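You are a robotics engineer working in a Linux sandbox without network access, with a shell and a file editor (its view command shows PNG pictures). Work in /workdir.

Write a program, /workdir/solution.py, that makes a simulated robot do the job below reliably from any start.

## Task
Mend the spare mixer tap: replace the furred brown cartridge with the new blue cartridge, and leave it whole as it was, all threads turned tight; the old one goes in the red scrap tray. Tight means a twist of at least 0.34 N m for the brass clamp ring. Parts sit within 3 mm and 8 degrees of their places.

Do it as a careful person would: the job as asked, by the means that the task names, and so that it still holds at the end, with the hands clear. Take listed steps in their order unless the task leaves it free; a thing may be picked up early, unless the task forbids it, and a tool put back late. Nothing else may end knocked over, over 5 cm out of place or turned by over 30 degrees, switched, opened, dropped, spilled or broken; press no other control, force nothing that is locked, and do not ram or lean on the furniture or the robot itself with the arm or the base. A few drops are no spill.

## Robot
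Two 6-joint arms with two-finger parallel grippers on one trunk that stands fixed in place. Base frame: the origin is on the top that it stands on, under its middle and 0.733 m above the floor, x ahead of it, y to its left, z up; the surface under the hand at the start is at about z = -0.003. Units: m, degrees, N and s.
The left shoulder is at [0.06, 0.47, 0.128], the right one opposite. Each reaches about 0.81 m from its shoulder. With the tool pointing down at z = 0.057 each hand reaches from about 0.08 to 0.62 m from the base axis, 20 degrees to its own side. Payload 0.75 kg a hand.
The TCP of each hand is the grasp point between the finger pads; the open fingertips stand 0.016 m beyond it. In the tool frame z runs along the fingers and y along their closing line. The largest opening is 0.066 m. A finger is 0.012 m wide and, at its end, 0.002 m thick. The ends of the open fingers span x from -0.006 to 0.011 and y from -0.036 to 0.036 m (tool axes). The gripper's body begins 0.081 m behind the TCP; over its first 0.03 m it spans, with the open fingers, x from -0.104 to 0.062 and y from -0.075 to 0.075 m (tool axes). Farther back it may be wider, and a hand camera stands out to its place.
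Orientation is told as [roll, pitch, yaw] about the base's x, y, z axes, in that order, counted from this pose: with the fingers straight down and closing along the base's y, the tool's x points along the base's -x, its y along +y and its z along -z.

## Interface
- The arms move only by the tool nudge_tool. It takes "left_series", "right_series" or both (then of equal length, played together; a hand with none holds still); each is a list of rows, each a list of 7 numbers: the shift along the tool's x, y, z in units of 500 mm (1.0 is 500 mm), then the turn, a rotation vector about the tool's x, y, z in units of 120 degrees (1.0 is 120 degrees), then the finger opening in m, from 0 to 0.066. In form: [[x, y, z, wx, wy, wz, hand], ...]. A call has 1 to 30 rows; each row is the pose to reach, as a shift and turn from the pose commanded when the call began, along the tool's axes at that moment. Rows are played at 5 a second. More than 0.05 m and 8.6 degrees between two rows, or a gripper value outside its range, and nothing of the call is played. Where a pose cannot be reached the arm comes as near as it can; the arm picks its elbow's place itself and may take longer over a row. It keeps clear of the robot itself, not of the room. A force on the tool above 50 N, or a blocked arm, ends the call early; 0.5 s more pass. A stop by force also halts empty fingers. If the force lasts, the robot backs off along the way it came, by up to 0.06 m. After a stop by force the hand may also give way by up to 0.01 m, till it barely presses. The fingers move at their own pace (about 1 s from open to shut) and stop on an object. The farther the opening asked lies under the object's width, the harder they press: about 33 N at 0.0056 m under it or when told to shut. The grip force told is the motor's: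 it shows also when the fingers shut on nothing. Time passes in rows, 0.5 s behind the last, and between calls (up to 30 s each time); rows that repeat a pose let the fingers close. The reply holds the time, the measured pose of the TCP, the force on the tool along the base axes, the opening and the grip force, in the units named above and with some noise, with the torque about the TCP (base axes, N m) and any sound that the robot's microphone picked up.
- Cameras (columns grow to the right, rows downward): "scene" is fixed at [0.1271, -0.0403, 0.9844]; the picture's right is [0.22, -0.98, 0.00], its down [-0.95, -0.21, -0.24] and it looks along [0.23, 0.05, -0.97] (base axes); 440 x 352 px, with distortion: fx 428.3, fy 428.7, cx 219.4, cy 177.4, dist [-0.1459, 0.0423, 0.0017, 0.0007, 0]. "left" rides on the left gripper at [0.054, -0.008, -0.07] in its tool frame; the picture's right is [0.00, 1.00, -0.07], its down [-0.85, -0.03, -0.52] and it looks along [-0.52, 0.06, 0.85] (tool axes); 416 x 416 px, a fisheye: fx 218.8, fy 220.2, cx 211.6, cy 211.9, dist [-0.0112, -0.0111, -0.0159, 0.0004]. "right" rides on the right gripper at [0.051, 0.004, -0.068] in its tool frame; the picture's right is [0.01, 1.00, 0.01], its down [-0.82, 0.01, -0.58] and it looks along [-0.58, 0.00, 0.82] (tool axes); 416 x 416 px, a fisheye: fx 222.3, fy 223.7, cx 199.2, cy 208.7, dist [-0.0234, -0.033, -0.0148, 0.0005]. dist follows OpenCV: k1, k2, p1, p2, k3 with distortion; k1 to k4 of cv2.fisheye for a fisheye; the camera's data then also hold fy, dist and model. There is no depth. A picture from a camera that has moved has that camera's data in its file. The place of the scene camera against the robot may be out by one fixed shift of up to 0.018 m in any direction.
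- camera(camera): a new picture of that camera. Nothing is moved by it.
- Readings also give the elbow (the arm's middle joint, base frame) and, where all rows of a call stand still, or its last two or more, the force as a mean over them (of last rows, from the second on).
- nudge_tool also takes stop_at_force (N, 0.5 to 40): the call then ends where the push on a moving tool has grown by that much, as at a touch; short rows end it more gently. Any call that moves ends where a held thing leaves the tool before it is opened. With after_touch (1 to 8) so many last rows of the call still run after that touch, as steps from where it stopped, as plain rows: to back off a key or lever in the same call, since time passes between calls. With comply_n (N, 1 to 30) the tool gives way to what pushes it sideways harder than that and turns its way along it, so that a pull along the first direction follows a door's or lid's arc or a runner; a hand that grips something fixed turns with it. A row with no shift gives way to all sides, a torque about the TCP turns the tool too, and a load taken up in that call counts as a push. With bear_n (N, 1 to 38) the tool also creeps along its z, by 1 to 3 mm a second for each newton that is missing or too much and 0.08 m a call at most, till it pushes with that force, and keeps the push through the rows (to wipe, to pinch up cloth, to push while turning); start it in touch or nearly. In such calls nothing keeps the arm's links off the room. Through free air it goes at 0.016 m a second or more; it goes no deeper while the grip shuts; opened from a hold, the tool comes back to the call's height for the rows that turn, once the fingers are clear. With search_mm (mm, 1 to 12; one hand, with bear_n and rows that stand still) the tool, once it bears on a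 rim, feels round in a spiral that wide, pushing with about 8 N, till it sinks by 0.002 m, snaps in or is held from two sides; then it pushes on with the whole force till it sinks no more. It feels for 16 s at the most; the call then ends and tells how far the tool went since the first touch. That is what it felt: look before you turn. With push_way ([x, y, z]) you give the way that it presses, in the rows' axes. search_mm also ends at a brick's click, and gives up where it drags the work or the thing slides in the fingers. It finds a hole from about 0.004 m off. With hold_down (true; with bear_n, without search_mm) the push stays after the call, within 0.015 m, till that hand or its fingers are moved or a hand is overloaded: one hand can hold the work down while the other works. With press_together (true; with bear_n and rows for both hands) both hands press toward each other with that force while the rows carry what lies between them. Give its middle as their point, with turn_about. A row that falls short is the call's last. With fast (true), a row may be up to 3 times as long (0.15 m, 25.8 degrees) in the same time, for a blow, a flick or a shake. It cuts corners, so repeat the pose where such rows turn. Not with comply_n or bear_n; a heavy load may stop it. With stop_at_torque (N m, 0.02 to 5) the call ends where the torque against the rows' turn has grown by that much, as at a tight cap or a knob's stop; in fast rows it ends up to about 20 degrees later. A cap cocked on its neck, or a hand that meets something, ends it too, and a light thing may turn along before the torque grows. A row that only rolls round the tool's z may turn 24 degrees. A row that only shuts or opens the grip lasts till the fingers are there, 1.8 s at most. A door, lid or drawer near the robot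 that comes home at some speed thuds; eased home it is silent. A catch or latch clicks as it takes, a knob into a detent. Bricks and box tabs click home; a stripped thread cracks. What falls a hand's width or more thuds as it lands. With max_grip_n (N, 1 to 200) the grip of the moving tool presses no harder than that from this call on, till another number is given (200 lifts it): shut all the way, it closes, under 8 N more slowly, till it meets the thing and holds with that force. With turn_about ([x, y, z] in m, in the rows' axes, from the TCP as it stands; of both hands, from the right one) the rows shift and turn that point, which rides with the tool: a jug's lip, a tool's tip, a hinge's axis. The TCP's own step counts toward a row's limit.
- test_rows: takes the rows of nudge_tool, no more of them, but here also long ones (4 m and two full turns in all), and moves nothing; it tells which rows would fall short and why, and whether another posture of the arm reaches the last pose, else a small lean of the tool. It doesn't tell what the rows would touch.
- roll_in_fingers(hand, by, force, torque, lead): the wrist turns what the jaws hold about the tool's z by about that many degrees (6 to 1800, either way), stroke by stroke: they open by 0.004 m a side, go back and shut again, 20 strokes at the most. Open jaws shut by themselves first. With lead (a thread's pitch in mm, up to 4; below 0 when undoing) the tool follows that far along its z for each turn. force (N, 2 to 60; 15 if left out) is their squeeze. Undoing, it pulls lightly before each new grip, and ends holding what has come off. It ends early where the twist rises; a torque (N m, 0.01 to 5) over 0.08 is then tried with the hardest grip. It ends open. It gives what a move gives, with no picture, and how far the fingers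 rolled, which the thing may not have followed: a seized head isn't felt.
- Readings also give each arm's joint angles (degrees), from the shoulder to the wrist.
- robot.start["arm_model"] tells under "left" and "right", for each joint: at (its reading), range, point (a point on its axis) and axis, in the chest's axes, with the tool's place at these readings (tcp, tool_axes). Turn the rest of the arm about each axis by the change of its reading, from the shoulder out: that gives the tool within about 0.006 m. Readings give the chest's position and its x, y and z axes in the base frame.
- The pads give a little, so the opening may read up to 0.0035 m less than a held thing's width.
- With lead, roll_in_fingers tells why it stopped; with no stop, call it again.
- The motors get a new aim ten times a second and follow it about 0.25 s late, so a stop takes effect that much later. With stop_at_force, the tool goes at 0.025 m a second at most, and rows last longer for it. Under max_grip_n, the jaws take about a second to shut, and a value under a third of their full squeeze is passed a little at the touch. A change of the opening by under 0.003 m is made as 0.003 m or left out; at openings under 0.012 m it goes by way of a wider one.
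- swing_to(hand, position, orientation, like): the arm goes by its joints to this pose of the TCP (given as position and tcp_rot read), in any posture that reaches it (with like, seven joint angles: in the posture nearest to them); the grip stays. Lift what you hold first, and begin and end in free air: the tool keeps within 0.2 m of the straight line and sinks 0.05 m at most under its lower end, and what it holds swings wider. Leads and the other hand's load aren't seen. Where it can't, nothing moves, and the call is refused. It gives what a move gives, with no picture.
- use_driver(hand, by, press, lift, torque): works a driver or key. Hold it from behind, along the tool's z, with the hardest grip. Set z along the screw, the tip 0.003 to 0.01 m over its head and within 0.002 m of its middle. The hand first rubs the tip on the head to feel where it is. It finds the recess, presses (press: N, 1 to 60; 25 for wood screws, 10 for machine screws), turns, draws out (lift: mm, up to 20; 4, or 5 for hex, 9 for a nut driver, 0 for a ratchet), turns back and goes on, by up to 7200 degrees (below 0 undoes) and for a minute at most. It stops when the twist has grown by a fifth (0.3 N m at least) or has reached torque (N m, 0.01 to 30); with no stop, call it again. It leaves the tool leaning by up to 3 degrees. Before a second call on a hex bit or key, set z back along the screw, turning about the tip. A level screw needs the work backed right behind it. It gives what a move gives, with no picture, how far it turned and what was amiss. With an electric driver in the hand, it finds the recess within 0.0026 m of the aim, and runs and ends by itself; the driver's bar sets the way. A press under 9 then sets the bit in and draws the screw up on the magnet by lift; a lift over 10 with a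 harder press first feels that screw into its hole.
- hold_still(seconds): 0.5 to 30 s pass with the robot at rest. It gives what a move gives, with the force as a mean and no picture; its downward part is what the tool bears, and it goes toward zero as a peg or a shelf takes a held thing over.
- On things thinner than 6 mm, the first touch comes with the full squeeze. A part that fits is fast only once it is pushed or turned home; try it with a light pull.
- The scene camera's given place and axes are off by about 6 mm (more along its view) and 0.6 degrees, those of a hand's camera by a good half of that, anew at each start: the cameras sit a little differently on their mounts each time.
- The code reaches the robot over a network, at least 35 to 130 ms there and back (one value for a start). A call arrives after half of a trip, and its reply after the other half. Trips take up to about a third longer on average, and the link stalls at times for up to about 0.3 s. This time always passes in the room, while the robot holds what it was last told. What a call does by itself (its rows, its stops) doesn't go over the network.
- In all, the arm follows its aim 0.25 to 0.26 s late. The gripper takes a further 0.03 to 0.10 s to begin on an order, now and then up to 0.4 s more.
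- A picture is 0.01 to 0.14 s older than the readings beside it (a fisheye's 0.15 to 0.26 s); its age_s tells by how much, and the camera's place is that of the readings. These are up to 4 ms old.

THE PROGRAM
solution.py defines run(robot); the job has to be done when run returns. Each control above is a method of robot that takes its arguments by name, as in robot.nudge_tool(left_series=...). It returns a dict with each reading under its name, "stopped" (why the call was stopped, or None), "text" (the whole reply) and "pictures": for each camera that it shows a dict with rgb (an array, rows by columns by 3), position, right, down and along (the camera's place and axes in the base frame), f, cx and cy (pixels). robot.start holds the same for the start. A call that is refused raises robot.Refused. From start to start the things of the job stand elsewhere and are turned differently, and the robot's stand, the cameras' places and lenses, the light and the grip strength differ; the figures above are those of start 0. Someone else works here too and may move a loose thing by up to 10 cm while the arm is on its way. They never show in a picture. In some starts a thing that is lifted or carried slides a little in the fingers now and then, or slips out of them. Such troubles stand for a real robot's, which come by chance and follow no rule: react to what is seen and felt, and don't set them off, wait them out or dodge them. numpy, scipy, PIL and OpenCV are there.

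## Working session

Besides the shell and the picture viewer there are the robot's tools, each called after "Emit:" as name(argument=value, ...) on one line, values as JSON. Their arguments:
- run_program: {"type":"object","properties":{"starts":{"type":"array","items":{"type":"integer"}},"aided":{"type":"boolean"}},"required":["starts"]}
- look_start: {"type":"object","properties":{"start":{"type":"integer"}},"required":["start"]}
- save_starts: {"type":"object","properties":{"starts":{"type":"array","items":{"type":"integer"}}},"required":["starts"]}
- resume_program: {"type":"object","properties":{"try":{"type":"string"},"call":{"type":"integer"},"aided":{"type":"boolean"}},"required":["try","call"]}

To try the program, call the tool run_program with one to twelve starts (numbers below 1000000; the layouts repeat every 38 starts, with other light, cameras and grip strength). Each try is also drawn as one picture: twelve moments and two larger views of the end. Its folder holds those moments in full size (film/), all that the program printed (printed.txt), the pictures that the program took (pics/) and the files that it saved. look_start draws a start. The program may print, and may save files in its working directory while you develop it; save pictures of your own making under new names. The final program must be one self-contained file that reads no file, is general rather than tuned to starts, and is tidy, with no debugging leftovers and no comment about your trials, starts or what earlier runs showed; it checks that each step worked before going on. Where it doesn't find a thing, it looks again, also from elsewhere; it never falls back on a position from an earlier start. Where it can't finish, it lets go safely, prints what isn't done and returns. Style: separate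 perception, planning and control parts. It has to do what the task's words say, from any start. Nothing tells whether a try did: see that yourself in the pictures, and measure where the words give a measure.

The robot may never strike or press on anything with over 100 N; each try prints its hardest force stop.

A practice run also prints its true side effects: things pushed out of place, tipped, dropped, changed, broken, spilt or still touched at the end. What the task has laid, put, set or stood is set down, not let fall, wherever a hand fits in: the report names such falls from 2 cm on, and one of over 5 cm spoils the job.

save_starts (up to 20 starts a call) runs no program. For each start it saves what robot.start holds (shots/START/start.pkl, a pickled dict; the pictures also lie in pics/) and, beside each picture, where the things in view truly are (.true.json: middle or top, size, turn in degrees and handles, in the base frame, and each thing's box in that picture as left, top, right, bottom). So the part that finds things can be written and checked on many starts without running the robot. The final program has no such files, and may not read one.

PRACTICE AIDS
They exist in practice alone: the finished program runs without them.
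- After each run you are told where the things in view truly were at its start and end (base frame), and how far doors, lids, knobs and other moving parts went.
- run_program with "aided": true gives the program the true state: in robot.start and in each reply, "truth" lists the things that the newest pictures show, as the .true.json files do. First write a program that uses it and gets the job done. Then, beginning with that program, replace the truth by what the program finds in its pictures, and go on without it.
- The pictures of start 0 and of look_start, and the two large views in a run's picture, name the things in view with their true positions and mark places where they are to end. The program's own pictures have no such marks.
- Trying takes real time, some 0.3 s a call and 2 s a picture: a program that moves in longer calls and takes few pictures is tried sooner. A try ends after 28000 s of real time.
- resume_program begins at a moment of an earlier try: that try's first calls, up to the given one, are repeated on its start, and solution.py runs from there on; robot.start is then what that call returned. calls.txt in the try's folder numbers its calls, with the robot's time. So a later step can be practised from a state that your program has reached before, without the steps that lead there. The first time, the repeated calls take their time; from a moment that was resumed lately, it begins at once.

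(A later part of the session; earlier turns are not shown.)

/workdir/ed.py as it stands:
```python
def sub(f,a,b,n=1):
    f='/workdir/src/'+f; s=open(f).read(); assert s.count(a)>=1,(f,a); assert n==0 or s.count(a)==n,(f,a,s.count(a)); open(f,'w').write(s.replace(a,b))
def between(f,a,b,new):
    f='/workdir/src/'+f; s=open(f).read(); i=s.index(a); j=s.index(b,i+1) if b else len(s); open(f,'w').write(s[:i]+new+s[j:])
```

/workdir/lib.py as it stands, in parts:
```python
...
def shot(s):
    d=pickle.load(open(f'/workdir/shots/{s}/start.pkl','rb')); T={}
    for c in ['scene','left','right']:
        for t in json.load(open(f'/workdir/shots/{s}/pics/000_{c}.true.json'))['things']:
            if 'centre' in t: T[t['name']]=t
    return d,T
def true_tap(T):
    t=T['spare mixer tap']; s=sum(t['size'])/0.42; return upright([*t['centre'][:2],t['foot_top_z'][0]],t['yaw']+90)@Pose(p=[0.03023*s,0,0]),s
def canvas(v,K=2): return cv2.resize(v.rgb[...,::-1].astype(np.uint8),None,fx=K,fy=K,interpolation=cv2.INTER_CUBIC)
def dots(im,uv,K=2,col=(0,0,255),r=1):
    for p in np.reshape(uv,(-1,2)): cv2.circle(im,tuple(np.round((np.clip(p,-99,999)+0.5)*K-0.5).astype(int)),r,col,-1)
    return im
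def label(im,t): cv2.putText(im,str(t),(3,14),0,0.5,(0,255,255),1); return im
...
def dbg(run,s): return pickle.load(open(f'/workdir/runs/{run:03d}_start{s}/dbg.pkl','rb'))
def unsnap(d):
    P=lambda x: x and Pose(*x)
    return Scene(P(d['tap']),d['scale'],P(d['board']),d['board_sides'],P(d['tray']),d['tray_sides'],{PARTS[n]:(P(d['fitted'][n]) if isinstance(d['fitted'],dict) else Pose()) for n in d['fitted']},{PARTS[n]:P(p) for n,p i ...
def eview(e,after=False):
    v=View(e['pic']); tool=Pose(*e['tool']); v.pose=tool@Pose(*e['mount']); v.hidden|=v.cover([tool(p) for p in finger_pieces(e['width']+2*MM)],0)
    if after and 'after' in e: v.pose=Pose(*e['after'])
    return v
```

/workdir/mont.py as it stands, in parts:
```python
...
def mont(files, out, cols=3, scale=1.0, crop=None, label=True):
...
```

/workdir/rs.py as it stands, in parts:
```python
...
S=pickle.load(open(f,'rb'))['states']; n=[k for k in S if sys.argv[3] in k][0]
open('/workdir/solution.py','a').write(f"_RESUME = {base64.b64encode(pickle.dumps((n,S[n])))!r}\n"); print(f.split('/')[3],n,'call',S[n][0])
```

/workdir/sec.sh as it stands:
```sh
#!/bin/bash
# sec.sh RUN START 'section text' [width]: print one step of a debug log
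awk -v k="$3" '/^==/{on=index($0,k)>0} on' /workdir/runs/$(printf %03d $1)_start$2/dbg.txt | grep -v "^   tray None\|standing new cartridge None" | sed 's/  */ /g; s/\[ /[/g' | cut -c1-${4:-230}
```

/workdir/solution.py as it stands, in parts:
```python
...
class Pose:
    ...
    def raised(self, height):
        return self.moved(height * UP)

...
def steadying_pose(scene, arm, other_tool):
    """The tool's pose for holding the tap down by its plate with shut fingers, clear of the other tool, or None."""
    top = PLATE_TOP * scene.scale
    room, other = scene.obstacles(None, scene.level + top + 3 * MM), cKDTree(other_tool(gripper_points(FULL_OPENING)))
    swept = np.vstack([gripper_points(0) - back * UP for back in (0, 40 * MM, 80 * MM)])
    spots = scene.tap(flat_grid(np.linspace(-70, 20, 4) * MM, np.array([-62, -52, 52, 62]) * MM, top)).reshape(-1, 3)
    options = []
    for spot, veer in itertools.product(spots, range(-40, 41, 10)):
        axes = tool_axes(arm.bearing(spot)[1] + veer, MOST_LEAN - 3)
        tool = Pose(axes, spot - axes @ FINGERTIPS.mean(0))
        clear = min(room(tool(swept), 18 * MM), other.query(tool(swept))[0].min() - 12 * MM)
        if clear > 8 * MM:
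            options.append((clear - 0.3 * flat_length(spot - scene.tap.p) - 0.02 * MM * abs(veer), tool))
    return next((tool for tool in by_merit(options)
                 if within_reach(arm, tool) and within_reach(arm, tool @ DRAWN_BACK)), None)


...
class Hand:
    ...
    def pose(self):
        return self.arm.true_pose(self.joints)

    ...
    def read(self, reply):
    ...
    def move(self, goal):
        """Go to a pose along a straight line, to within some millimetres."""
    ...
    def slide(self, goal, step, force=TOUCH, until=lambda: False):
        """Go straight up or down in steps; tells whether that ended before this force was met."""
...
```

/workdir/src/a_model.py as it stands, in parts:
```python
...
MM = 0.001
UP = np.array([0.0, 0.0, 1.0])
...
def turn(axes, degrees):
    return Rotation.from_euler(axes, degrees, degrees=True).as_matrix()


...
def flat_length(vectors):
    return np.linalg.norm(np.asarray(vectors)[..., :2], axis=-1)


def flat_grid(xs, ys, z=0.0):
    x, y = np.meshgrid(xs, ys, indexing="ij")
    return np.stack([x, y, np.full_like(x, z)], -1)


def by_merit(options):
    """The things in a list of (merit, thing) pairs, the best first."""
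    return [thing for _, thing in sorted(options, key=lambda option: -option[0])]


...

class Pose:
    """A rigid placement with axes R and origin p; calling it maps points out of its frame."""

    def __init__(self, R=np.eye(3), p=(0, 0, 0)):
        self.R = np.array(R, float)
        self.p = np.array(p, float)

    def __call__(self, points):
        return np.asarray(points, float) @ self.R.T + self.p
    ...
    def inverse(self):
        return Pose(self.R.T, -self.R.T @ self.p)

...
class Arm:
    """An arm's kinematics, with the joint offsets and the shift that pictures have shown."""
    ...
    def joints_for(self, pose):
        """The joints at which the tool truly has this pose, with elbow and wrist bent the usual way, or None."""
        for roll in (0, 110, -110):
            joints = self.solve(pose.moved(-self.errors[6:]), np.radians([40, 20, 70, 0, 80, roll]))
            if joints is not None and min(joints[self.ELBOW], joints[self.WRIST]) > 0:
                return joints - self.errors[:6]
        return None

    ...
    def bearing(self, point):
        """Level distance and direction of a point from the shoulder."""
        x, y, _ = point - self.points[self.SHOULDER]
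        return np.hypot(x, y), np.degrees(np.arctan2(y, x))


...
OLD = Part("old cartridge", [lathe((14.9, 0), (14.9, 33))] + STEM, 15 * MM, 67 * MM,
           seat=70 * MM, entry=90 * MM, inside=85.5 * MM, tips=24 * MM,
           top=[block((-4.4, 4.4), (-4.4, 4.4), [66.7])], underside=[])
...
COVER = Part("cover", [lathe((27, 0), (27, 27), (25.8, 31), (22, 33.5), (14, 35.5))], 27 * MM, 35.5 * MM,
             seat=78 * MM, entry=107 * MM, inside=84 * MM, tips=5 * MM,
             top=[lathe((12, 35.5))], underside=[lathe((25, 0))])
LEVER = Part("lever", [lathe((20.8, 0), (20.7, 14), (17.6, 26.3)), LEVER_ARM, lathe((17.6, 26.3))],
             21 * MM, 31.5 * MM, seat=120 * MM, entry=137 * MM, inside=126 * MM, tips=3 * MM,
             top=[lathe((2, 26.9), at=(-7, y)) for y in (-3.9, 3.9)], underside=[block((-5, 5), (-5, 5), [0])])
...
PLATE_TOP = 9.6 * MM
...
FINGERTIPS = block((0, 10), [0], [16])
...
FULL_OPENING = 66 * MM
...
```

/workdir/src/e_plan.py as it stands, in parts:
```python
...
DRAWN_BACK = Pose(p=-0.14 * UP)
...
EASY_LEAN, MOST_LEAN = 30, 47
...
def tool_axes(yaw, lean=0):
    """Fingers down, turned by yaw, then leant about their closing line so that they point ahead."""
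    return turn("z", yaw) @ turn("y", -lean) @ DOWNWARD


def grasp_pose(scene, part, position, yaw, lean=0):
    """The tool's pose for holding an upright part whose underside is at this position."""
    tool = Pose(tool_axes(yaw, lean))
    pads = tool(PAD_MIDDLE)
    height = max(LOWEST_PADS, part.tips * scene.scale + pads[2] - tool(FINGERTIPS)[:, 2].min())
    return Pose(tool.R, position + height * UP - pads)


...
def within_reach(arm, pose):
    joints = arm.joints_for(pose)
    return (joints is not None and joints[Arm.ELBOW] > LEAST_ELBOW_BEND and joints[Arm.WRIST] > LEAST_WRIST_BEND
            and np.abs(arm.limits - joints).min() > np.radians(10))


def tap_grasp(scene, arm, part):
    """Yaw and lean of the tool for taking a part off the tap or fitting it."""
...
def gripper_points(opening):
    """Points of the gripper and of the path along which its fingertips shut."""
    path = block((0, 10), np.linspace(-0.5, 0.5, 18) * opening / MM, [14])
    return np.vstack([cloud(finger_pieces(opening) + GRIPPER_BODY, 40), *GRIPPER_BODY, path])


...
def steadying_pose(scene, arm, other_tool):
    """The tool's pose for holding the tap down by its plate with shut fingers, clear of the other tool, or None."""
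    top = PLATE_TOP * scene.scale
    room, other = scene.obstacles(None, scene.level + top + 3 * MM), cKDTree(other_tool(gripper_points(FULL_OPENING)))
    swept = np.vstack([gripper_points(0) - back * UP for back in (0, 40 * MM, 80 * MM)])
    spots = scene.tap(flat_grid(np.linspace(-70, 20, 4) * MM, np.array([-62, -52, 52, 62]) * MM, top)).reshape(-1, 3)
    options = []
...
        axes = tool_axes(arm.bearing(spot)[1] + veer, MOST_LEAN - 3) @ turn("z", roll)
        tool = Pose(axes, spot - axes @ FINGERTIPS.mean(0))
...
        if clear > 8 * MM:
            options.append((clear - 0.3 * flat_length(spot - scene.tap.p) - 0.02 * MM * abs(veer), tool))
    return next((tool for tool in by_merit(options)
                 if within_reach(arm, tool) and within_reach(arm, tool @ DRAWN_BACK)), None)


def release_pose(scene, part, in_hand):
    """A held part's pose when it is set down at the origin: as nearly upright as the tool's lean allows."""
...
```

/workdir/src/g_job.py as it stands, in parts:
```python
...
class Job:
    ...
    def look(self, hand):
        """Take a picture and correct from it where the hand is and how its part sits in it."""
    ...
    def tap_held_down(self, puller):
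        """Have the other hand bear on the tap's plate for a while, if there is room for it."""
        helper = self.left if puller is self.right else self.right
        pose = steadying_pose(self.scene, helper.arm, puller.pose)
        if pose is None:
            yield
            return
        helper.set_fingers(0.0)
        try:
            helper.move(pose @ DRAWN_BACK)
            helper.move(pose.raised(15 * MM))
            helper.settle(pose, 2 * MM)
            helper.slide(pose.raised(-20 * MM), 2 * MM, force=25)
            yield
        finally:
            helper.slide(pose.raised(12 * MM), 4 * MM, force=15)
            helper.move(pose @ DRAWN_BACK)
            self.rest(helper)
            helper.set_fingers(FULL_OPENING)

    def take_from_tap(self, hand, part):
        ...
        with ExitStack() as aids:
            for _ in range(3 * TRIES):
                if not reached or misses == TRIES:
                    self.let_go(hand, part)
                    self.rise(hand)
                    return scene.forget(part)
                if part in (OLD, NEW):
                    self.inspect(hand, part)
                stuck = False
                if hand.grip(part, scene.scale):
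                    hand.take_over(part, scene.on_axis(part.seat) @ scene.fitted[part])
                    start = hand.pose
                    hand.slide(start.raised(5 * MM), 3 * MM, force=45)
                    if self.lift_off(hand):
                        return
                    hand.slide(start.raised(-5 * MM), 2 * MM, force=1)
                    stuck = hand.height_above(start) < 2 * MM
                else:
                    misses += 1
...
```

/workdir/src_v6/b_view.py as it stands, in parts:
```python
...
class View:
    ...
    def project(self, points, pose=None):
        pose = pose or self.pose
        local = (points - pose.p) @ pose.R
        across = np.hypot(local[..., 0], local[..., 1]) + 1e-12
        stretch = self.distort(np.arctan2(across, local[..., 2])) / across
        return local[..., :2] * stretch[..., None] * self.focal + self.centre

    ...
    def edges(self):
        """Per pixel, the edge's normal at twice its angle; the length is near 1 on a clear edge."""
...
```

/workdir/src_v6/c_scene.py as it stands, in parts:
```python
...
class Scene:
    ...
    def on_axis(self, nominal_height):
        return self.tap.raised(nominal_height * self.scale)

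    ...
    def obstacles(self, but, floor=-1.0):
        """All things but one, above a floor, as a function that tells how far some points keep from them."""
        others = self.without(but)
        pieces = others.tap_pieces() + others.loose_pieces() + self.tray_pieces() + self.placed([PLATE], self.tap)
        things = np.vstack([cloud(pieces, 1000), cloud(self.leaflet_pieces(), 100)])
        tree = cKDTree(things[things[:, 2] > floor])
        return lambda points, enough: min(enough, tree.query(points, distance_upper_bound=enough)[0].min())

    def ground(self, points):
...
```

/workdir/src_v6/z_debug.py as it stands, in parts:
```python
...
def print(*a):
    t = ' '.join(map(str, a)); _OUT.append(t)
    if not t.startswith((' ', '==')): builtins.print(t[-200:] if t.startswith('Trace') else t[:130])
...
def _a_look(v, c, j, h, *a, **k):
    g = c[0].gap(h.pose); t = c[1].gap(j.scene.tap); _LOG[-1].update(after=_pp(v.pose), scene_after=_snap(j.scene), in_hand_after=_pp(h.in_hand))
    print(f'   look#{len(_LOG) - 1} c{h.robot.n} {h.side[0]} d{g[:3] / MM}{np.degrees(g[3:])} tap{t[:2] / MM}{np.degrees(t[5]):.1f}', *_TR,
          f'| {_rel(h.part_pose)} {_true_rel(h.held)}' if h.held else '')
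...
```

```bash
cd /workdir; cat > e1.py <<'E'
from ed import *
sub('e_plan.py','''    for spot, veer in itertools.product(spots, range(-40, 41, 10)):
        axes = tool_axes(arm.bearing(spot)[1] + veer, MOST_LEAN - 3)
''','''    for spot, veer, roll in itertools.product(spots, range(-45, 46, 15), (-120, -90, -60, 60, 90, 120)):
        axes = tool_axes(arm.bearing(spot)[1] + veer, MOST_LEAN - 3) @ turn("z", roll)
''')
sub('e_plan.py','''other.query(tool(swept))[0].min() - 12 * MM)''','''other.query(tool(swept), distance_upper_bound=30 * MM)[0].min() - 12 * MM)''')
E
python e1.py; grep -n -A18 "^def steadying_pose" src/e_plan.py; cat > t34.py <<'E'
from lib import *
from multiprocessing import Pool
def f(a):
    D=dbg(*a); d=D['start']; arms={s:Arm(d,s) for s in ('left','right')}; out=f'{a[1]}:'
    for n,part in (('take off the lever',LEVER),('take off the cover',COVER),('put the old cartridge in the tray',OLD)):
        if n not in D['states']: continue
        e=[e for e in D['log'] if e['call']>D['states'][n][0] and 'scene' in e][0]; sc=unsnap(e['scene']); arm=arms[e['side']]; h=arms['left' if e['side']=='right' else 'right']
        o=grasp_pose(sc,part,sc.on_axis(part.seat).p,*tap_grasp(sc,arm,part)); t0=time.process_time(); P=steadying_pose(sc,h,o); dt=time.process_time()-t0
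        if P is None: out+=' NONE'; continue
        p=sc.tap.inverse(P(FINGERTIPS.mean(0)))/MM; g=cKDTree(o(gripper_points(FULL_OPENING))).query(P(gripper_points(0)))[0].min()/MM
        out+=f' ({p[0]:.0f},{p[1]:.0f}) g{g:.0f} low{(P(gripper_points(0))[np.linalg.norm(gripper_points(0),axis=1)>.05][:,2].min()-sc.level)/MM:.0f} j{np.degrees(h.joints_for(P))[3:].round()}'
    return out+f' {dt:.1f}s'
if __name__=='__main__':
    with Pool(2) as p: print(*p.map(f,[(int(x[5:8]),int(x.split('start')[1])) for x in sorted(glob.glob('runs/04[57]_*'))]),sep='\n')
E
OMP_NUM_THREADS=1 python t34.py 2>&1 | sed 's/  */ /g; s/\. / /g'
```

```text
128:def steadying_pose(scene, arm, other_tool):
129-    """The tool's pose for holding the tap down by its plate with shut fingers, clear of the other tool, or None."""
130-    top = PLATE_TOP * scene.scale
131-    room, other = scene.obstacles(None, scene.level + top + 3 * MM), cKDTree(other_tool(gripper_points(FULL_OPENING)))
132-    swept = np.vstack([gripper_points(0) - back * UP for back in (0, 40 * MM, 80 * MM)])
133-    spots = scene.tap(flat_grid(np.linspace(-70, 20, 4) * MM, np.array([-62, -52, 52, 62]) * MM, top)).reshape(-1, 3)
134-    options = []
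135-    for spot, veer, roll in itertools.product(spots, range(-45, 46, 15), (-120, -90, -60, 60, 90, 120)):
136-        axes = tool_axes(arm.bearing(spot)[1] + veer, MOST_LEAN - 3) @ turn("z", roll)
137-        tool = Pose(axes, spot - axes @ FINGERTIPS.mean(0))
138-        clear = min(room(tool(swept), 18 * MM), other.query(tool(swept), distance_upper_bound=30 * MM)[0].min() - 12 * MM)
139-        if clear > 8 * MM:
140-            options.append((clear - 0.3 * flat_length(spot - scene.tap.p) - 0.02 * MM * abs(veer), tool))
141-    return next((tool for tool in by_merit(options)
142-                 if within_reach(arm, tool) and within_reach(arm, tool @ DRAWN_BACK)), None)
143-
144-
145-def release_pose(scene, part, in_hand):
146-    """A held part's pose when it is set down at the origin: as nearly upright as the tool's lean allows."""
114: (-10,-52) g30 low22 j[ -64 29 -148.] (-40,-52) g39 low22 j[-74 15 -31.] (-40,52) g25 low26 j[-97 16 54.] 1.5s
115: (20,52) g29 low22 j[59 44 20.] (-40,62) g38 low22 j[-75 29 -14.] (-40,52) g30 low27 j[-87 15 13.] 1.0s
116: (-10,-52) g31 low22 j[ -67 29 -145.] (-40,-52) g42 low22 j[-78 15 -27.] (-10,52) g25 low22 j[111 17 -9.] 1.3s
117: (-10,52) g27 low22 j[ -70 28 -141.] (-40,52) g34 low22 j[ 74 28 136.] (-40,52) g31 low27 j[-84 15 10.] 1.3s
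118: (-10,52) g29 low28 j[ 62 43 -16.] (-40,52) g33 low26 j[ 91 15 -47.] (-40,52) g31 low28 j[ 93 15 -19.] 1.1s
119: (-10,-52) g32 low22 j[ -66 29 -146.] (-40,-52) g42 low22 j[-75 15 -30.] (20,52) g42 low22 j[67 42 6.] 1.4s
120: (-10,-52) g35 low28 j[ 90 15 -17.] (-40,-52) g43 low23 j[-97 15 -6.] (-40,52) g37 low28 j[-78 29 20.] 1.3s
121: (-10,-52) g27 low22 j[75 15 30.] (-40,-52) g33 low22 j[-84 15 -21.] (-70,52) g44 low22 j[ -78 28 -131.] 1.4s
122: (-10,62) g31 low26 j[ 72 28 -161.] (-40,52) g36 low23 j[-90 15 -13.] (-40,52) g35 low28 j[-88 15 15.] 1.2s
123: (-10,-52) g31 low22 j[ -76 28 -134.] (-40,-52) g40 low22 j[-93 15 -11.] (-40,52) g29 low28 j[-82 29 26.] 1.4s
124: (20,52) g32 low22 j[66 30 25.] (-40,52) g42 low22 j[-85 15 -19.] (-40,52) g32 low22 j[ 73 28 137.] 1.0s
125: (-10,-52) g28 low22 j[ -56 32 -159.] (-40,-52) g39 low22 j[-56 17 -50.] (-40,52) g30 low22 j[ -87 29 -118.] 1.3s
116: (-10,-52) g31 low22 j[ -67 29 -145.] (-40,-52) g42 low22 j[-78 15 -27.] (-10,52) g25 low22 j[110 17 -8.] 1.3s
121: (-10,-52) g27 low22 j[75 15 29.] (-40,-52) g33 low22 j[-84 15 -20.] (20,52) g22 low22 j[71 29 19.] 1.4s
126: (-10,-62) g36 low28 j[ 43 19 -145.] (-40,-52) g30 low28 j[-48 18 150.] (-40,62) g36 low23 j[ -96 31 -105.] 1.5s
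127: (20,-52) g35 low23 j[70 29 20.] (-40,-52) g43 low23 j[-93 15 -10.] (-40,62) g31 low28 j[-65 42 20.] 1.1s
128: (20,52) g31 low22 j[65 16 40.] (-40,52) g42 low22 j[-75 15 -30.] (-40,52) g29 low22 j[ 68 29 143.] 1.0s
129: (-10,52) g34 low27 j[-51 18 -25.] (-40,52) g31 low25 j[-52 17 125.] (-40,52) g33 low25 j[-52 17 125.] 0.9s
130: (-10,-62) g33 low21 j[ -79 28 -130.] (-40,-52) g38 low21 j[-100 15 -3.] (-40,52) g35 low21 j[-79 29 -9.] 1.1s
131: (-10,-52) g28 low22 j[ -74 28 -137.] (-40,-52) g38 low22 j[-93 15 -11.] (-40,52) g27 low22 j[ -85 28 -123.] 1.5s
132: (20,52) g30 low22 j[67 30 25.] (-40,62) g37 low22 j[-96 15 -8.] (-40,52) g34 low26 j[ 90 15 -46.] 1.2s
133: (20,52) g37 low22 j[57 45 23.] (-40,62) g36 low22 j[ 64 42 132.] (-40,62) g39 low22 j[ 64 42 132.] 1.0s
134: (-10,-52) g29 low22 j[ -70 29 -141.] (-40,-52) g37 low22 j[-86 15 -18.] (-40,52) g28 low27 j[-66 42 23.] 1.4s
135: (-10,52) g28 low22 j[ -64 30 -149.] (-40,52) g41 low22 j[-70 16 -35.] (-40,52) g43 low22 j[-70 16 -35.] 1.0s
```

```bash
cd /workdir; cat > e1.py <<'E'
from ed import *
between('e_plan.py','def steadying_pose(','def release_pose(','''def steadying_pose(scene, arm, other_tool):
    """The tool's pose for holding the tap down by its plate with shut fingers, clear of the other tool, or None."""
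    top = PLATE_TOP * scene.scale
    room, apart = scene.obstacles(None, scene.level + top + 3 * MM), clearance(other_tool(gripper_points(FULL_OPENING)))
    swept = np.vstack([gripper_points(0) - back * UP for back in (0, 40 * MM, 80 * MM)])
    spots = scene.tap(flat_grid(np.linspace(-70, 20, 4) * MM, np.array([-62, -52, 52, 62]) * MM, top)).reshape(-1, 3)
    options = []
    for spot, veer, roll in itertools.product(spots, (-55, -40, -27, 27, 40, 55), (-120, -90, -60, 60, 90, 120)):
        axes = tool_axes(arm.bearing(spot)[1] + veer, MOST_LEAN - 3) @ turn("z", roll)
        tool = Pose(axes, spot - axes @ FINGERTIPS.mean(0))
        clear = min(room(tool(swept), 18 * MM), apart(tool(swept), 30 * MM) - 12 * MM)
        if clear > 8 * MM:
            options.append((clear - 0.3 * flat_length(spot - scene.tap.p) - 0.02 * MM * abs(veer), tool))
    return next((tool for tool in by_merit(options)
                 if within_reach(arm, tool) and within_reach(arm, tool @ DRAWN_BACK)), None)


''')
sub('c_scene.py','''        """All things but one, above a floor, as a function that tells how far some points keep from them."""''','''        """The clearance from all things but one, as far as they stand above a floor."""''')
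sub('c_scene.py','''        tree = cKDTree(things[things[:, 2] > floor])
        return lambda points, enough: min(enough, tree.query(points, distance_upper_bound=enough)[0].min())
''','''        return clearance(things[things[:, 2] > floor])
''')
sub('a_model.py','''class Pose:''','''def clearance(things):
    """A function that tells how far some points keep from these, up to a distance that is enough."""
    tree = cKDTree(things)
    return lambda points, enough: min(enough, tree.query(points, distance_upper_bound=enough)[0].min())


class Pose:''')
E
python e1.py; OMP_NUM_THREADS=1 python t34.py 2>&1 | sed 's/  */ /g; s/\. / /g; s/low[0-9]* //g; s/j\[[^]]*\]//g' | tr '\n' ' '; ./mk.sh d 'put the old'; python rs.py 47 128 'put the old'
```

```text
114: (-10,-52) g30  (-40,-52) g34  (-40,52) g33  0.9s 115: (20,52) g29  (-40,52) g32  (-40,52) g38  0.7s 116: (-10,-52) g31  (-40,-52) g39  (-40,62) g36  0.8s 117: (-10,52) g28  (-40,52) g36  (-40,52) g40  0.9s 118: (-10,52) g29  (-40,52) g32  (-40,52) g35  0.8s 119: (-10,-52) g32  (-40,-52) g39  (-10,52) g21  0.9s 120: (-10,-52) g33  (-40,-52) g41  (-40,52) g36  0.9s 121: (-10,-62) g36  (-40,-52) g37  (20,52) g21  0.9s 122: (-10,62) g31  (-40,52) g39  (-40,52) g32  0.8s 123: (-10,-52) g31  (-40,-52) g41  (-40,52) g31  1.0s 124: (20,52) g32  (-40,52) g33  (-40,52) g30  0.7s 125: (-10,-52) g28  (-40,-52) g35  (-40,52) g32  0.9s 116: (-10,-52) g31  (-40,-52) g38  (-40,62) g27  0.8s 121: (-10,-62) g36  (-40,-52) g37  (-40,62) g31  0.9s 126: (-10,-62) g30  (-40,-52) g32  (-40,52) g32  0.9s 127: (20,-52) g31  (-40,-52) g41  (-40,52) g31  0.7s 128: (-10,52) g30  (-40,52) g33  (-40,52) g30  0.7s 129: (-10,52) g28  (-40,52) g32  (-40,52) g34  0.6s 130: (-10,-62) g33  (-40,-52) g33  (-40,52) g29  0.7s 131: (-10,-52) g28  (-40,-52)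 g34  (-40,52) g26  0.9s 132: (-10,62) g33  (-40,-62) g30  (-40,-62) g37  0.8s 133: (20,52) g36  (-40,62) g33  (-40,52) g29  0.6s 134: (-10,-52) g29  (-40,-52) g35  (-40,52) g29  0.9s 135: (-10,52) g29  (-40,52) g33  (-40,52) g34  0.7s 047_start128 put the old cartridge in the tray call 438
```

Emit:
resume_program(try="047_start128", call=438, aided=true)

```text
start 128: the program ran to its end; ended at 806 s after 222 calls; force stops 0; side effects: none; picture: runs/049_start128/film.png
truly, at the start (base frame, m): new blue cartridge middle [0.423, 0.055, 0.033], turned -28.0 degrees; chrome cover middle [0.328, -0.078, 0.097], turned -87.0 degrees; tap lever middle [0.296, -0.08, 0.138], turned -87.0 degrees; red scrap tray top [0.363, -0.269, 0.002], turned -96.0 degrees; blue pyjama top middle [0.377, 0.495, 0.026], its own corners (two of the hem, then the upper outer ends) [[0.38, 0.415, -0.004], [0.374, 0.488, -0.005], [0.477, 0.542, -0.005], [0.299, 0.441, -0.005]], the middle of its top edge [0.402, 0.578, -0.001], 21% lying open; pyjama basket middle [0.387, 0.491, 0.032], turned -1.0 degrees; spare mixer tap middle [0.297, -0.08, 0.045], turned -87.0 degrees; red scrap tray middle [0.363, -0.269, 0.009], turned -96.0 degrees; mixer work board middle [0.295, -0.062, -0.006], turned -91.0 degrees; mixer tap leaflet middle [0.59, -0.038, 0.113], turned -97.0 degrees
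truly, at the end (base frame, m): new blue cartridge middle [0.423, 0.055, 0.033], turned -28.0 degrees; brass clamp ring middle [0.21, 0.052, 0.011], turned -138.0 degrees; chrome cover middle [0.243, -0.3, 0.017], turned 0.0 degrees; tap lever middle [0.218, -0.221, 0.015], turned -90.0 degrees; furred brown cartridge middle [0.364, -0.269, 0.037], turned -56.0 degrees; red scrap tray top [0.364, -0.269, 0.002], turned -96.0 degrees; red scrap tray middle [0.364, -0.269, 0.009], turned -96.0 degrees; spare mixer tap middle [0.3, -0.081, 0.045], turned -89.0 degrees; mixer work board middle [0.295, -0.062, -0.006], turned -91.0 degrees; blue pyjama top middle [0.377, 0.495, 0.026], its own corners (two of the hem, then the upper outer ends) [[0.38, 0.415, -0.004], [0.374, 0.488, -0.005], [0.477, 0.542, -0.005], [0.299, 0.441, -0.005]], the middle of its top edge [0.402, 0.578, -0.001], 21% lying open; mixer tap leaflet middle [0.59, -0.038, 0.113], turned -97.0 degrees; pyjama basket middle [0.387, 0.491, 0.032], turned -1.0 degrees
```

```bash
cd /workdir; ./sec.sh 49 128 'put the old' 190 | sed -n 8,60p
```

```text
 inspect old cartridge True dz0.1 y-0.1 0.41 TRUE [-0.9 -0.5 69.8] y-0 t0
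 grip old cartridge True w29.1 ratio 0.947 TRUE [-0.9 -0.5 69.8] y-0 t0
 slide c483 True n8 r0.47 to 75 xs[-0.3 0.1] dev3.3 el-0.7: 70.4/-3.8 70.4/-4.1 70.5/-4.5 72.3/-4.9 74.3/-5.2 F[2.8, 4.9, -23.5]
 slide c488 False n5 r0.47 to 94 xs[-0.3 0.1] dev1.1 el-0.1: 73.8/-2.9 73.8/-3.2 73.8/-3.6 73.9/-3.9 74.6/-4.3 F[-2.0, -3.0, -20.9]
 slide c493 False n5 r0.47 to 65 xs[-0.3 0.1] dev2.5 el-0.3: 70.8/-0.6 70.8/-0.3 70.8/-0.2 70.7/-0.0 70.7/0.2 F[-1.9, -7.3, 0.5]
 look#4 c497 r d[-1.1 -0.7 0.1][0.1 -0.1 -0. ] tap[1.4 0.1]-0.2 [102 31]/[109 31] 
 settle n14 [-0.3 0.1]
 slide c540 False n22 r0.54 to -10 xs[0. 0.2] dev1.2 el0.4: 16.9/1.2 16.9/1.4 16.8/1.6 16.8/1.8 16.8/2.0 16.7/2.2 16.6/2.3 16.7/2.6 16.6/2.7 16.6/2.9 F[0.8, -0.3, 33.3]
 look#5 c542 r d[0.3 0.2 0.2][0. 0.1 0. ] tap[0.5 -0. ]0.1 [85 17]/[107 29] 
 inspect old cartridge True dz1.1 y3.0 0.41 TRUE [0. 0. 70.8] y1 t0
 grip old cartridge True w29.1 ratio 0.947 TRUE [0. 0. 70.8] y1 t0
 slide c555 True n11 r0.47 to 76 xs[-0.3 0.1] dev2.0 el-1.1: 71.7/-4.9 72.2/-5.3 72.5/-5.7 74.0/-6.0 76.8/-6.3 F[-3.7, -4.4, -34.6]
 slide c560 False n5 r0.48 to 96 xs[-0.3 0.1] dev1.0 el0.3: 76.3/-2.8 76.1/-3.1 76.1/-3.5 76.1/-3.8 76.1/-4.1 F[2.3, 1.7, -15.8]
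 slide c562 False n2 r0.47 to 66 xs[-0.3 0.1] dev1.5 el-0.1: 75.9/-0.1 75.9/0.1 F[-1.0, -5.1, 7.5]
 look#6 c566 r d[-0.3 -0. 0.2][-0. -0. -0.] tap[0.5 -0. ]0.1 [87 18]/[108 29] 
 slide c569 True n3 r0.47 to 94 xs[-0.3 0.1] dev0.7 el0.0: 97.2/-0.3 96.0/-0.2 93.4/-0.2 F[-6.0, -8.9, -0.1]
 look#7 c573 r d[0.3 0. -0.2][0. 0.1 0.1] tap[0.4 0.1]0.1 [91 18]/[107 28] 
 inspect old cartridge True dz6.0 y2.1 0.41 TRUE [0.1 0.4 75.7] y-0 t0
 grip old cartridge True w29.1 ratio 0.947 TRUE [0.1 0.4 75.7] y-0 t0
 slide c585 True n10 r0.47 to 81 xs[-0.3 0.1] dev0.8 el-0.8: 76.1/-4.5 76.2/-4.9 77.0/-5.3 77.4/-5.6 80.3/-6.0 F[3.0, 2.3, -27.6]
 slide c589 False n4 r0.47 to 100 xs[-0.3 0.1] dev0.3 el-0.0: 80.1/-2.8 80.2/-3.2 80.2/-3.6 80.2/-3.9 F[2.7, 5.3, -14.7]
 slide c591 False n2 r0.47 to 71 xs[-0.3 0.1] dev0.7 el0.1: 80.0/-0.2 79.9/0.1 F[-5.2, -8.8, 4.9]
 look#8 c595 r d[-0.1 0.1 0. ][-0. 0.1 -0. ] tap[0.2 -0.1]-0.0 [91 19]/[110 28] 
 slide c598 True n3 r0.47 to 94 xs[-0.3 0.1] dev1.0 el-0.0: 97.3/-0.2 94.9/-0.2 93.6/-0.2 F[-3.1, -2.8, 3.0]
 look#9 c600 r d[0.5 -0.1 0.1][-0.1 -0. 0.1] tap[0.2 0.1]-0.0 [84 16]/[106 25] 
 inspect old cartridge True dz10.6 y1.3 0.47 TRUE [0.1 0.4 79.6] y-0 t0
 grip old cartridge True w29.3 ratio 0.954 TRUE [0.1 0.4 79.6] y-0 t0
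 slide c611 True n9 r0.47 to 85 xs[-0.3 0.1] dev7.8 el-1.7: 81.1/-4.2 81.1/-4.6 81.1/-5.0 82.8/-5.4 111.1/-2.9 F[-1.2, -0.9, -5.7]
 slide c618 True n7 r0.48 to 131 xs[-0.2 0.1] dev3.3 el-0.0: 119.5/-2.5 124.1/-2.3 124.1/-2.6 128.2/-2.6 130.8/-2.5 F[6.3, 10.4, -1.3]
 slide c618 True n0 r0.48 to 131 xs[-0.2 0.1] dev0.0 el0.0: 
 look#10 c620 r d[-1. -0. 1.3][0.1 0. 0.1] tap[-0.3 -0.1]0.1 held 0.45 d[-0.1 -0.5 0.4] [100 36]/[131 50] | [5.2 6.9 131.6] y1.1 t5.6 TRUE [2.1 4.3 131.4] y1 t6
 slide c622 True n2 r0.54 to 21 xs[0. 0.2] dev2.7 el29.9: 17.2/-2.7 22.5/-2.5 F[2.5, -6.9, -7.9]
 look#11 c632 r d[0.1 -1.4 -0.3][0.1 0. 0.1] tap[-1.7 -6.6]0.3 held 0.45 d[0.7 0.4 0.3] [28 69]/[56 74] [35 75]/[56 75] | [30.6 -183.7 117.7] y34.4 t1.6 TRUE [29. -188.6 116.7] y32 t1
 look#12 c635 r d[-1.4 -1.5 -3.9][-0.2 -0.1 0.1] tap[0.5 1. ]-0.2 held 0.46 d[0.2 0.4 -0.2] [37 21]/[49 23] | [30.1 -184.9 29.7] y33.9 t2.4 TRUE [27. -188.6 31.7] y32 t3
 slide c647 False n12 r0.36 to -14 xs[-0.2 0.1] dev1.9 el-0.1: 22.7/0.0 19.0/-0.1 15.8/-0.2 13.7/-0.1 9.8/-0.2 8.0/-0.0 4.6/-0.1 1.9/-0.1 0.4/0.2 0.1/0.6 F[-7.3, -5.2, 12.0]
 slide c656 True n7 r0.36 to 57 xs[-0.2 0.1] dev2.6 el-0.1: 32.9/-2.1 39.8/-2.0 48.8/-1.7 53.5/-2.1 57.6/-2.0 F[1.2, -0.3, -8.4]
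 look#13 c658 r d[1.8 0.1 2.5][0.7 -0.6 0. ] tap[0.8 1.2]0.2 [29 31]/[48 31] 
 still old cartridge True [30.8 -183.2 1.7] y31.4 t0.4 TRUE [29.1 -184.7 3.4] y33 t0 0.47
 END calls 658 pics 14 t 805.7
```

```bash
cd /workdir; cat > t35.py <<'E'
from lib import *
D=dbg(int(sys.argv[1]),int(sys.argv[2])); ims=[]
for i in map(int,sys.argv[3:]):
    e=D['log'][i]; v=eview(e,True); sc=unsnap(e.get('scene_after',e['scene'])); im=canvas(v,1.2); dots(im,v.project(sc.edges()[0]),1.2,r=1); ims.append(label(im,i))
mont(ims,'v/a.png',3)
E
python t35.py 49 128 5 11 12; grep -n -A32 "^def find_tray" src/d_parts.py
```

```text
243:def find_tray(scene, view):
244-    """The red tray's pose and half sides, or None if it is not wholly in view."""
245-    cell = 3 * MM
246-    points = board_grid(scene, 0.1, cell)
247-    inside = np.all([sample(view.red & ~view.hidden, view.project(points + z * UP)) > 0.5
248-                     for z in (TRAY_FLOOR, TRAY_RIM)], axis=0)
249-    for blob in blobs(ndimage.binary_fill_holes(inside), 500):
250-        middle, size, yaw = cv2.minAreaRect((points[blob][:, :2] / MM).astype(np.float32))
251-        if 65 < min(size) and 85 < max(size) < 140 and blob.sum() * (cell / MM) ** 2 > 0.85 * np.prod(size):
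252-            return upright([*MM * np.array(middle), scene.level], yaw), MM * np.tile(size, 2) / 2 + 1.5 * cell
253-    return None
254-
255-
256-def measure_held(view, part, scale, tool, believed):
257-    """A held part's pose in the tool's frame, or None, with the share of its outline seen."""
258-    pads = tool @ Pose(p=PAD_MIDDLE)
259-    twist, fits = 3 if part in (OLD, NEW, LEVER) else 0, []
260-    for doubt in ((2.5, 0.6, 3, 0.7, 4, twist), (4, 1, 5, 4, 12, 2 * twist)):
261-        pose = fit_outline([view], part, scale, tool @ believed, doubt, pads)[0]
262-        pose, share = fit_outline([view], part, scale, pose, (1, 0.4, 1, 0.5, 2, twist / 2), pads)
263-        fits.append((tool.inverse @ pose, share))
264-        if share > JUST_SEEN:
265-            break
266-    return best_fit(fits)
```

View /workdir/v/a.png

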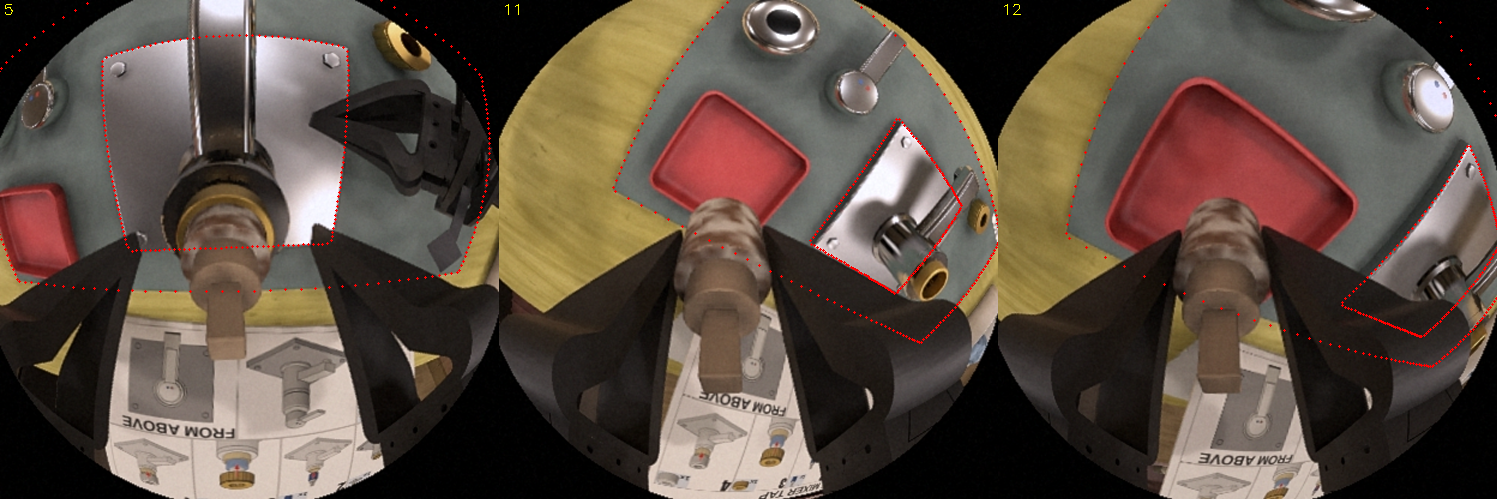

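```bash
cd /workdir; python - <<'E'
from ed import *
sub('g_job.py','helper.move(pose.raised(15 * MM))','helper.move(pose.raised(22 * MM))')
sub('g_job.py','helper.slide(pose.raised(12 * MM), 4 * MM, force=15)','helper.slide(pose.raised(18 * MM), 4 * MM, force=15)')
E
./mk.sh d 'put the old'; python - <<'E'
s=open('/workdir/solution.py').read()
s=s.replace("                stuck = False\n","                stuck = False\n                if not steadied: aids.enter_context(self.tap_held_down(hand)); steadied = True; self.look(hand)\n")
open('/workdir/solution.py','w').write(s)
E
python - <<'E'
import sys; sys.path.insert(0,'/workdir')
from lib import *
print(*[f'{s}:{true_tap(shot(s)[1])[0].p[:2].round(2)}' for s in range(38)])
E
```

```text
0:[0.37 0.05] 1:[ 0.36 -0.02] 2:[0.33 0.06] 3:[ 0.37 -0.01] 4:[ 0.31 -0.01] 5:[0.32 0.06] 6:[0.34 0.  ] 7:[0.37 0.01] 8:[ 0.29 -0.05] 9:[0.32 0.02] 10:[ 0.36 -0.02] 11:[0.38 0.1 ] 12:[0.35 0.14] 13:[0.35 0.01] 14:[ 0.33 -0.08] 15:[ 0.4  -0.09] 16:[0.35 0.  ] 17:[0.34 0.02] 18:[ 0.29 -0.04] 19:[ 0.38 -0.01] 20:[0.33 0.03] 21:[ 0.38 -0.05] 22:[0.37 0.14] 23:[0.35 0.01] 24:[0.39 0.02] 25:[0.31 0.07] 26:[0.33 0.02] 27:[0.34 0.02] 28:[ 0.3 -0.1] 29:[0.39 0.04] 30:[ 0.34 -0.13] 31:[0.38 0.06] 32:[0.31 0.01] 33:[0.32 0.01] 34:[ 0.32 -0.01] 35:[0.31 0.04] 36:[0.36 0.06] 37:[0.33 0.05]
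```

Emit:
run_program(starts=[50,68,53,63,56,67], aided=true)

```text
start 50: the program ran to its end; ended at 922 s after 658 calls; force stops 0; side effects: none; picture: runs/050_start50/film.png
truly, at the start (base frame, m): new blue cartridge middle [0.307, 0.253, 0.038], turned 26.0 degrees; chrome cover middle [0.347, 0.142, 0.105], turned -72.0 degrees; tap lever middle [0.315, 0.131, 0.148], turned -72.0 degrees; red scrap tray top [0.386, -0.083, 0.006], turned 94.0 degrees; spare mixer tap middle [0.316, 0.131, 0.05], turned -72.0 degrees; mixer work board middle [0.316, 0.12, -0.003], turned -86.0 degrees; mixer tap leaflet middle [0.604, 0.229, 0.131], turned -86.0 degrees
truly, at the end (base frame, m): new blue cartridge middle [0.307, 0.253, 0.038], turned 26.0 degrees; brass clamp ring middle [0.293, 0.338, 0.015], turned -33.0 degrees; chrome cover middle [0.37, 0.299, 0.021], turned -89.0 degrees; tap lever middle [0.201, 0.26, 0.019], turned -90.0 degrees; furred brown cartridge middle [0.387, -0.079, 0.042], turned -69.0 degrees; red scrap tray top [0.386, -0.083, 0.006], turned 94.0 degrees; red scrap tray middle [0.386, -0.083, 0.013], turned 94.0 degrees; mixer work board middle [0.316, 0.12, -0.003], turned -86.0 degrees; spare mixer tap middle [0.315, 0.133, 0.05], turned -72.0 degrees; mixer tap leaflet middle [0.604, 0.229, 0.131], turned -86.0 degrees; blue pyjama top middle [0.351, 0.681, 0.028], its own corners (two of the hem, then the upper outer ends) [[0.36, 0.602, -0.002], [0.348, 0.674, -0.002], [0.446, 0.737, -0.003], [0.277, 0.621, -0.003]], the middle of its top edge [0.368, 0.767, 0.001], 21% lying open; pyjama basket middle [0.36, 0.679, 0.034], turned 4.0 degrees

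start 68: the program ran to its end; ended at 832 s after 660 calls; force stops 0; side effects: none; picture: runs/050_start68/film.png
truly, at the start (base frame, m): new blue cartridge middle [0.433, 0.104, 0.037], turned 73.0 degrees; chrome cover middle [0.342, -0.128, 0.102], turned -103.0 degrees; tap lever middle [0.311, -0.12, 0.143], turned -103.0 degrees; red scrap tray top [0.331, -0.321, 0.007], turned 65.0 degrees; spare mixer tap middle [0.312, -0.121, 0.049], turned -103.0 degrees; blue pyjama top middle [0.454, 0.452, 0.029], its own corners (two of the hem, then the upper outer ends) [[0.449, 0.373, -0.001], [0.45, 0.445, -0.001], [0.558, 0.488, -0.002], [0.371, 0.407, -0.002]], the middle of its top edge [0.488, 0.532, 0.002], 21% lying open; red scrap tray middle [0.331, -0.321, 0.014], turned 65.0 degrees; pyjama basket middle [0.463, 0.447, 0.036], turned -7.0 degrees; mixer work board middle [0.315, -0.093, -0.002], turned -97.0 degrees; mixer tap leaflet middle [0.608, -0.168, 0.131], turned -96.0 degrees
truly, at the end (base frame, m): new blue cartridge middle [0.432, 0.104, 0.037], turned 73.0 degrees; brass clamp ring middle [0.267, 0.037, 0.015], turned 64.0 degrees; chrome cover middle [0.201, -0.025, 0.021], turned -120.0 degrees; tap lever middle [0.208, -0.251, 0.019], turned -91.0 degrees; furred brown cartridge middle [0.329, -0.322, 0.041], turned -63.0 degrees; red scrap tray top [0.33, -0.322, 0.007], turned 65.0 degrees; red scrap tray middle [0.33, -0.322, 0.014], turned 65.0 degrees; spare mixer tap middle [0.31, -0.121, 0.049], turned -103.0 degrees; mixer work board middle [0.314, -0.094, -0.002], turned -97.0 degrees; mixer tap leaflet middle [0.608, -0.168, 0.131], turned -96.0 degrees; blue pyjama top middle [0.454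, 0.452, 0.029], its own corners (two of the hem, then the upper outer ends) [[0.449, 0.373, -0.001], [0.45, 0.445, -0.001], [0.558, 0.488, -0.002], [0.371, 0.407, -0.002]], the middle of its top edge [0.488, 0.532, 0.002], 21% lying open; pyjama basket middle [0.463, 0.447, 0.036], turned -7.0 degrees

start 53: the program ran to its end; ended at 1402 s after 950 calls; force stops 0; side effects: none; picture: runs/050_start53/film.png
truly, at the start (base frame, m): new blue cartridge middle [0.361, 0.101, 0.038], turned -123.0 degrees; chrome cover middle [0.397, -0.087, 0.099], turned -75.0 degrees; tap lever middle [0.367, -0.095, 0.139], turned -75.0 degrees; red scrap tray top [0.443, -0.309, 0.008], turned 100.0 degrees; spare mixer tap middle [0.368, -0.095, 0.049], turned -75.0 degrees; mixer work board middle [0.351, -0.08, 0.0], turned -82.0 degrees; red scrap tray middle [0.443, -0.309, 0.015], turned 100.0 degrees; mixer tap leaflet middle [0.64, 0.015, 0.134], turned -83.0 degrees
truly, at the end (base frame, m): new blue cartridge middle [0.361, 0.101, 0.038], turned -123.0 degrees; brass clamp ring middle [0.234, -0.071, 0.016], turned -10.0 degrees; chrome cover middle [0.311, -0.323, 0.022], turned -85.0 degrees; tap lever middle [0.297, -0.243, 0.02], turned -89.0 degrees; furred brown cartridge middle [0.444, -0.304, 0.041], turned -65.0 degrees; red scrap tray top [0.443, -0.309, 0.008], turned 100.0 degrees; red scrap tray middle [0.443, -0.309, 0.015], turned 100.0 degrees; spare mixer tap middle [0.369, -0.095, 0.049], turned -76.0 degrees; mixer work board middle [0.352, -0.08, 0.0], turned -82.0 degrees; pyjama basket middle [0.351, 0.481, 0.039], turned 8.0 degrees; mixer tap leaflet middle [0.64, 0.015, 0.134], turned -83.0 degrees
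DROP lever at [  0.7   0.1 158.7] y-0.1 t4.3 
Note: lever dropped.

start 63: the program ran to its end; ended at 914 s after 673 calls; force stops 0; side effects: none; picture: runs/050_start63/film.png
truly, at the start (base frame, m): new blue cartridge middle [0.252, 0.194, 0.035], turned 67.0 degrees; chrome cover middle [0.313, 0.072, 0.094], turned -97.0 degrees; tap lever middle [0.284, 0.076, 0.132], turned -97.0 degrees; red scrap tray top [0.403, -0.129, 0.007], turned 115.0 degrees; spare mixer tap middle [0.285, 0.075, 0.046], turned -97.0 degrees; red scrap tray middle [0.403, -0.129, 0.014], turned 115.0 degrees; mixer work board middle [0.289, 0.058, -0.001], turned -79.0 degrees; mixer tap leaflet middle [0.585, 0.056, 0.136], turned -81.0 degrees
truly, at the end (base frame, m): new blue cartridge middle [0.252, 0.194, 0.035], turned 67.0 degrees; brass clamp ring middle [0.288, 0.286, 0.014], turned 166.0 degrees; chrome cover middle [0.332, 0.2, 0.02], turned -89.0 degrees; tap lever middle [0.154, 0.177, 0.018], turned -87.0 degrees; furred brown cartridge middle [0.402, -0.13, 0.039], turned -117.0 degrees; red scrap tray top [0.403, -0.13, 0.007], turned 115.0 degrees; red scrap tray middle [0.403, -0.13, 0.014], turned 115.0 degrees; mixer work board middle [0.289, 0.058, -0.001], turned -80.0 degrees; spare mixer tap middle [0.289, 0.075, 0.046], turned -97.0 degrees; mixer tap leaflet middle [0.585, 0.056, 0.136], turned -81.0 degrees; blue pyjama top middle [0.375, 0.571, 0.027], its own corners (two of the hem, then the upper outer ends) [[0.432, 0.512, -0.001], [0.391, 0.567, -0.001], [0.423, 0.675, -0.001], [0.355, 0.479, -0.001]], the middle of its top edge [0.341, 0.654, 0.002], 21% lying open; pyjama basket middle [0.411, 0.585,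 0.034], turned 52.0 degrees

start 56: the program ran to its end; ended at 1038 s after 836 calls; force stops 0; side effects: none; picture: runs/050_start56/film.png
truly, at the start (base frame, m): new blue cartridge middle [0.3, 0.158, 0.034], turned -136.0 degrees; chrome cover middle [0.293, -0.04, 0.096], turned -118.0 degrees; tap lever middle [0.265, -0.025, 0.136], turned -118.0 degrees; red scrap tray top [0.279, -0.233, 0.004], turned 77.0 degrees; spare mixer tap middle [0.266, -0.026, 0.045], turned -118.0 degrees; red scrap tray middle [0.279, -0.233, 0.011], turned 77.0 degrees; mixer work board middle [0.271, -0.004, -0.005], turned -103.0 degrees; mixer tap leaflet middle [0.543, -0.024, 0.117], turned -102.0 degrees
truly, at the end (base frame, m): new blue cartridge middle [0.299, 0.158, 0.034], turned -136.0 degrees; brass clamp ring middle [0.188, 0.087, 0.012], turned 133.0 degrees; chrome cover middle [0.167, -0.226, 0.018], turned -91.0 degrees; tap lever middle [0.15, -0.137, 0.016], turned -90.0 degrees; furred brown cartridge middle [0.277, -0.231, 0.038], turned -44.0 degrees; red scrap tray top [0.279, -0.234, 0.004], turned 77.0 degrees; red scrap tray middle [0.279, -0.234, 0.011], turned 77.0 degrees; spare mixer tap middle [0.265, -0.026, 0.045], turned -118.0 degrees; mixer work board middle [0.271, -0.005, -0.005], turned -103.0 degrees; mixer tap leaflet middle [0.543, -0.024, 0.117], turned -102.0 degrees; blue pyjama top middle [0.467, 0.523, 0.026], its own corners (two of the hem, then the upper outer ends) [[0.454, 0.445, -0.004], [0.462, 0.517, -0.004], [0.574, 0.549, -0.004], [0.38, 0.487, -0.004]], the middle of its top edge [0.509, 0.6, 0.0], 21% lying open; pyjama basket middle [0.476, 0.518, 0.033], turned -13.0 degrees

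start 67: the program ran to its end; ended at 958 s after 715 calls; force stops 0; side effects: none; picture: runs/050_start67/film.png
truly, at the start (base frame, m): new blue cartridge middle [0.313, 0.23, 0.039], turned -97.0 degrees; chrome cover middle [0.389, 0.037, 0.099], turned -90.0 degrees; tap lever middle [0.359, 0.037, 0.138], turned -90.0 degrees; red scrap tray top [0.416, -0.164, 0.011], turned 149.0 degrees; spare mixer tap middle [0.36, 0.037, 0.05], turned -90.0 degrees; mixer work board middle [0.35, 0.048, 0.003], turned -91.0 degrees; red scrap tray middle [0.416, -0.164, 0.018], turned 149.0 degrees; mixer tap leaflet middle [0.642, 0.025, 0.137], turned -91.0 degrees
truly, at the end (base frame, m): new blue cartridge middle [0.313, 0.23, 0.039], turned -98.0 degrees; brass clamp ring middle [0.251, 0.136, 0.018], turned 133.0 degrees; chrome cover middle [0.447, 0.221, 0.024], turned -90.0 degrees; tap lever middle [0.362, 0.168, 0.022], turned -90.0 degrees; furred brown cartridge middle [0.416, -0.162, 0.043], turned -106.0 degrees; red scrap tray top [0.416, -0.164, 0.011], turned 149.0 degrees; red scrap tray middle [0.416, -0.164, 0.018], turned 149.0 degrees; spare mixer tap middle [0.367, 0.036, 0.05], turned -90.0 degrees; mixer work board middle [0.351, 0.049, 0.003], turned -91.0 degrees; mixer tap leaflet middle [0.642, 0.025, 0.137], turned -91.0 degrees; blue pyjama top middle [0.428, 0.605, 0.034], its own corners (two of the hem, then the upper outer ends) [[0.432, 0.526, 0.003], [0.425, 0.599, 0.003], [0.528, 0.653, 0.003], [0.351, 0.552, 0.003]], the middle of its top edge [0.453, 0.689, 0.007], 21% lying open; pyjama basket middle [0.438, 0.602, 0.039], turned -1.0 degrees
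```

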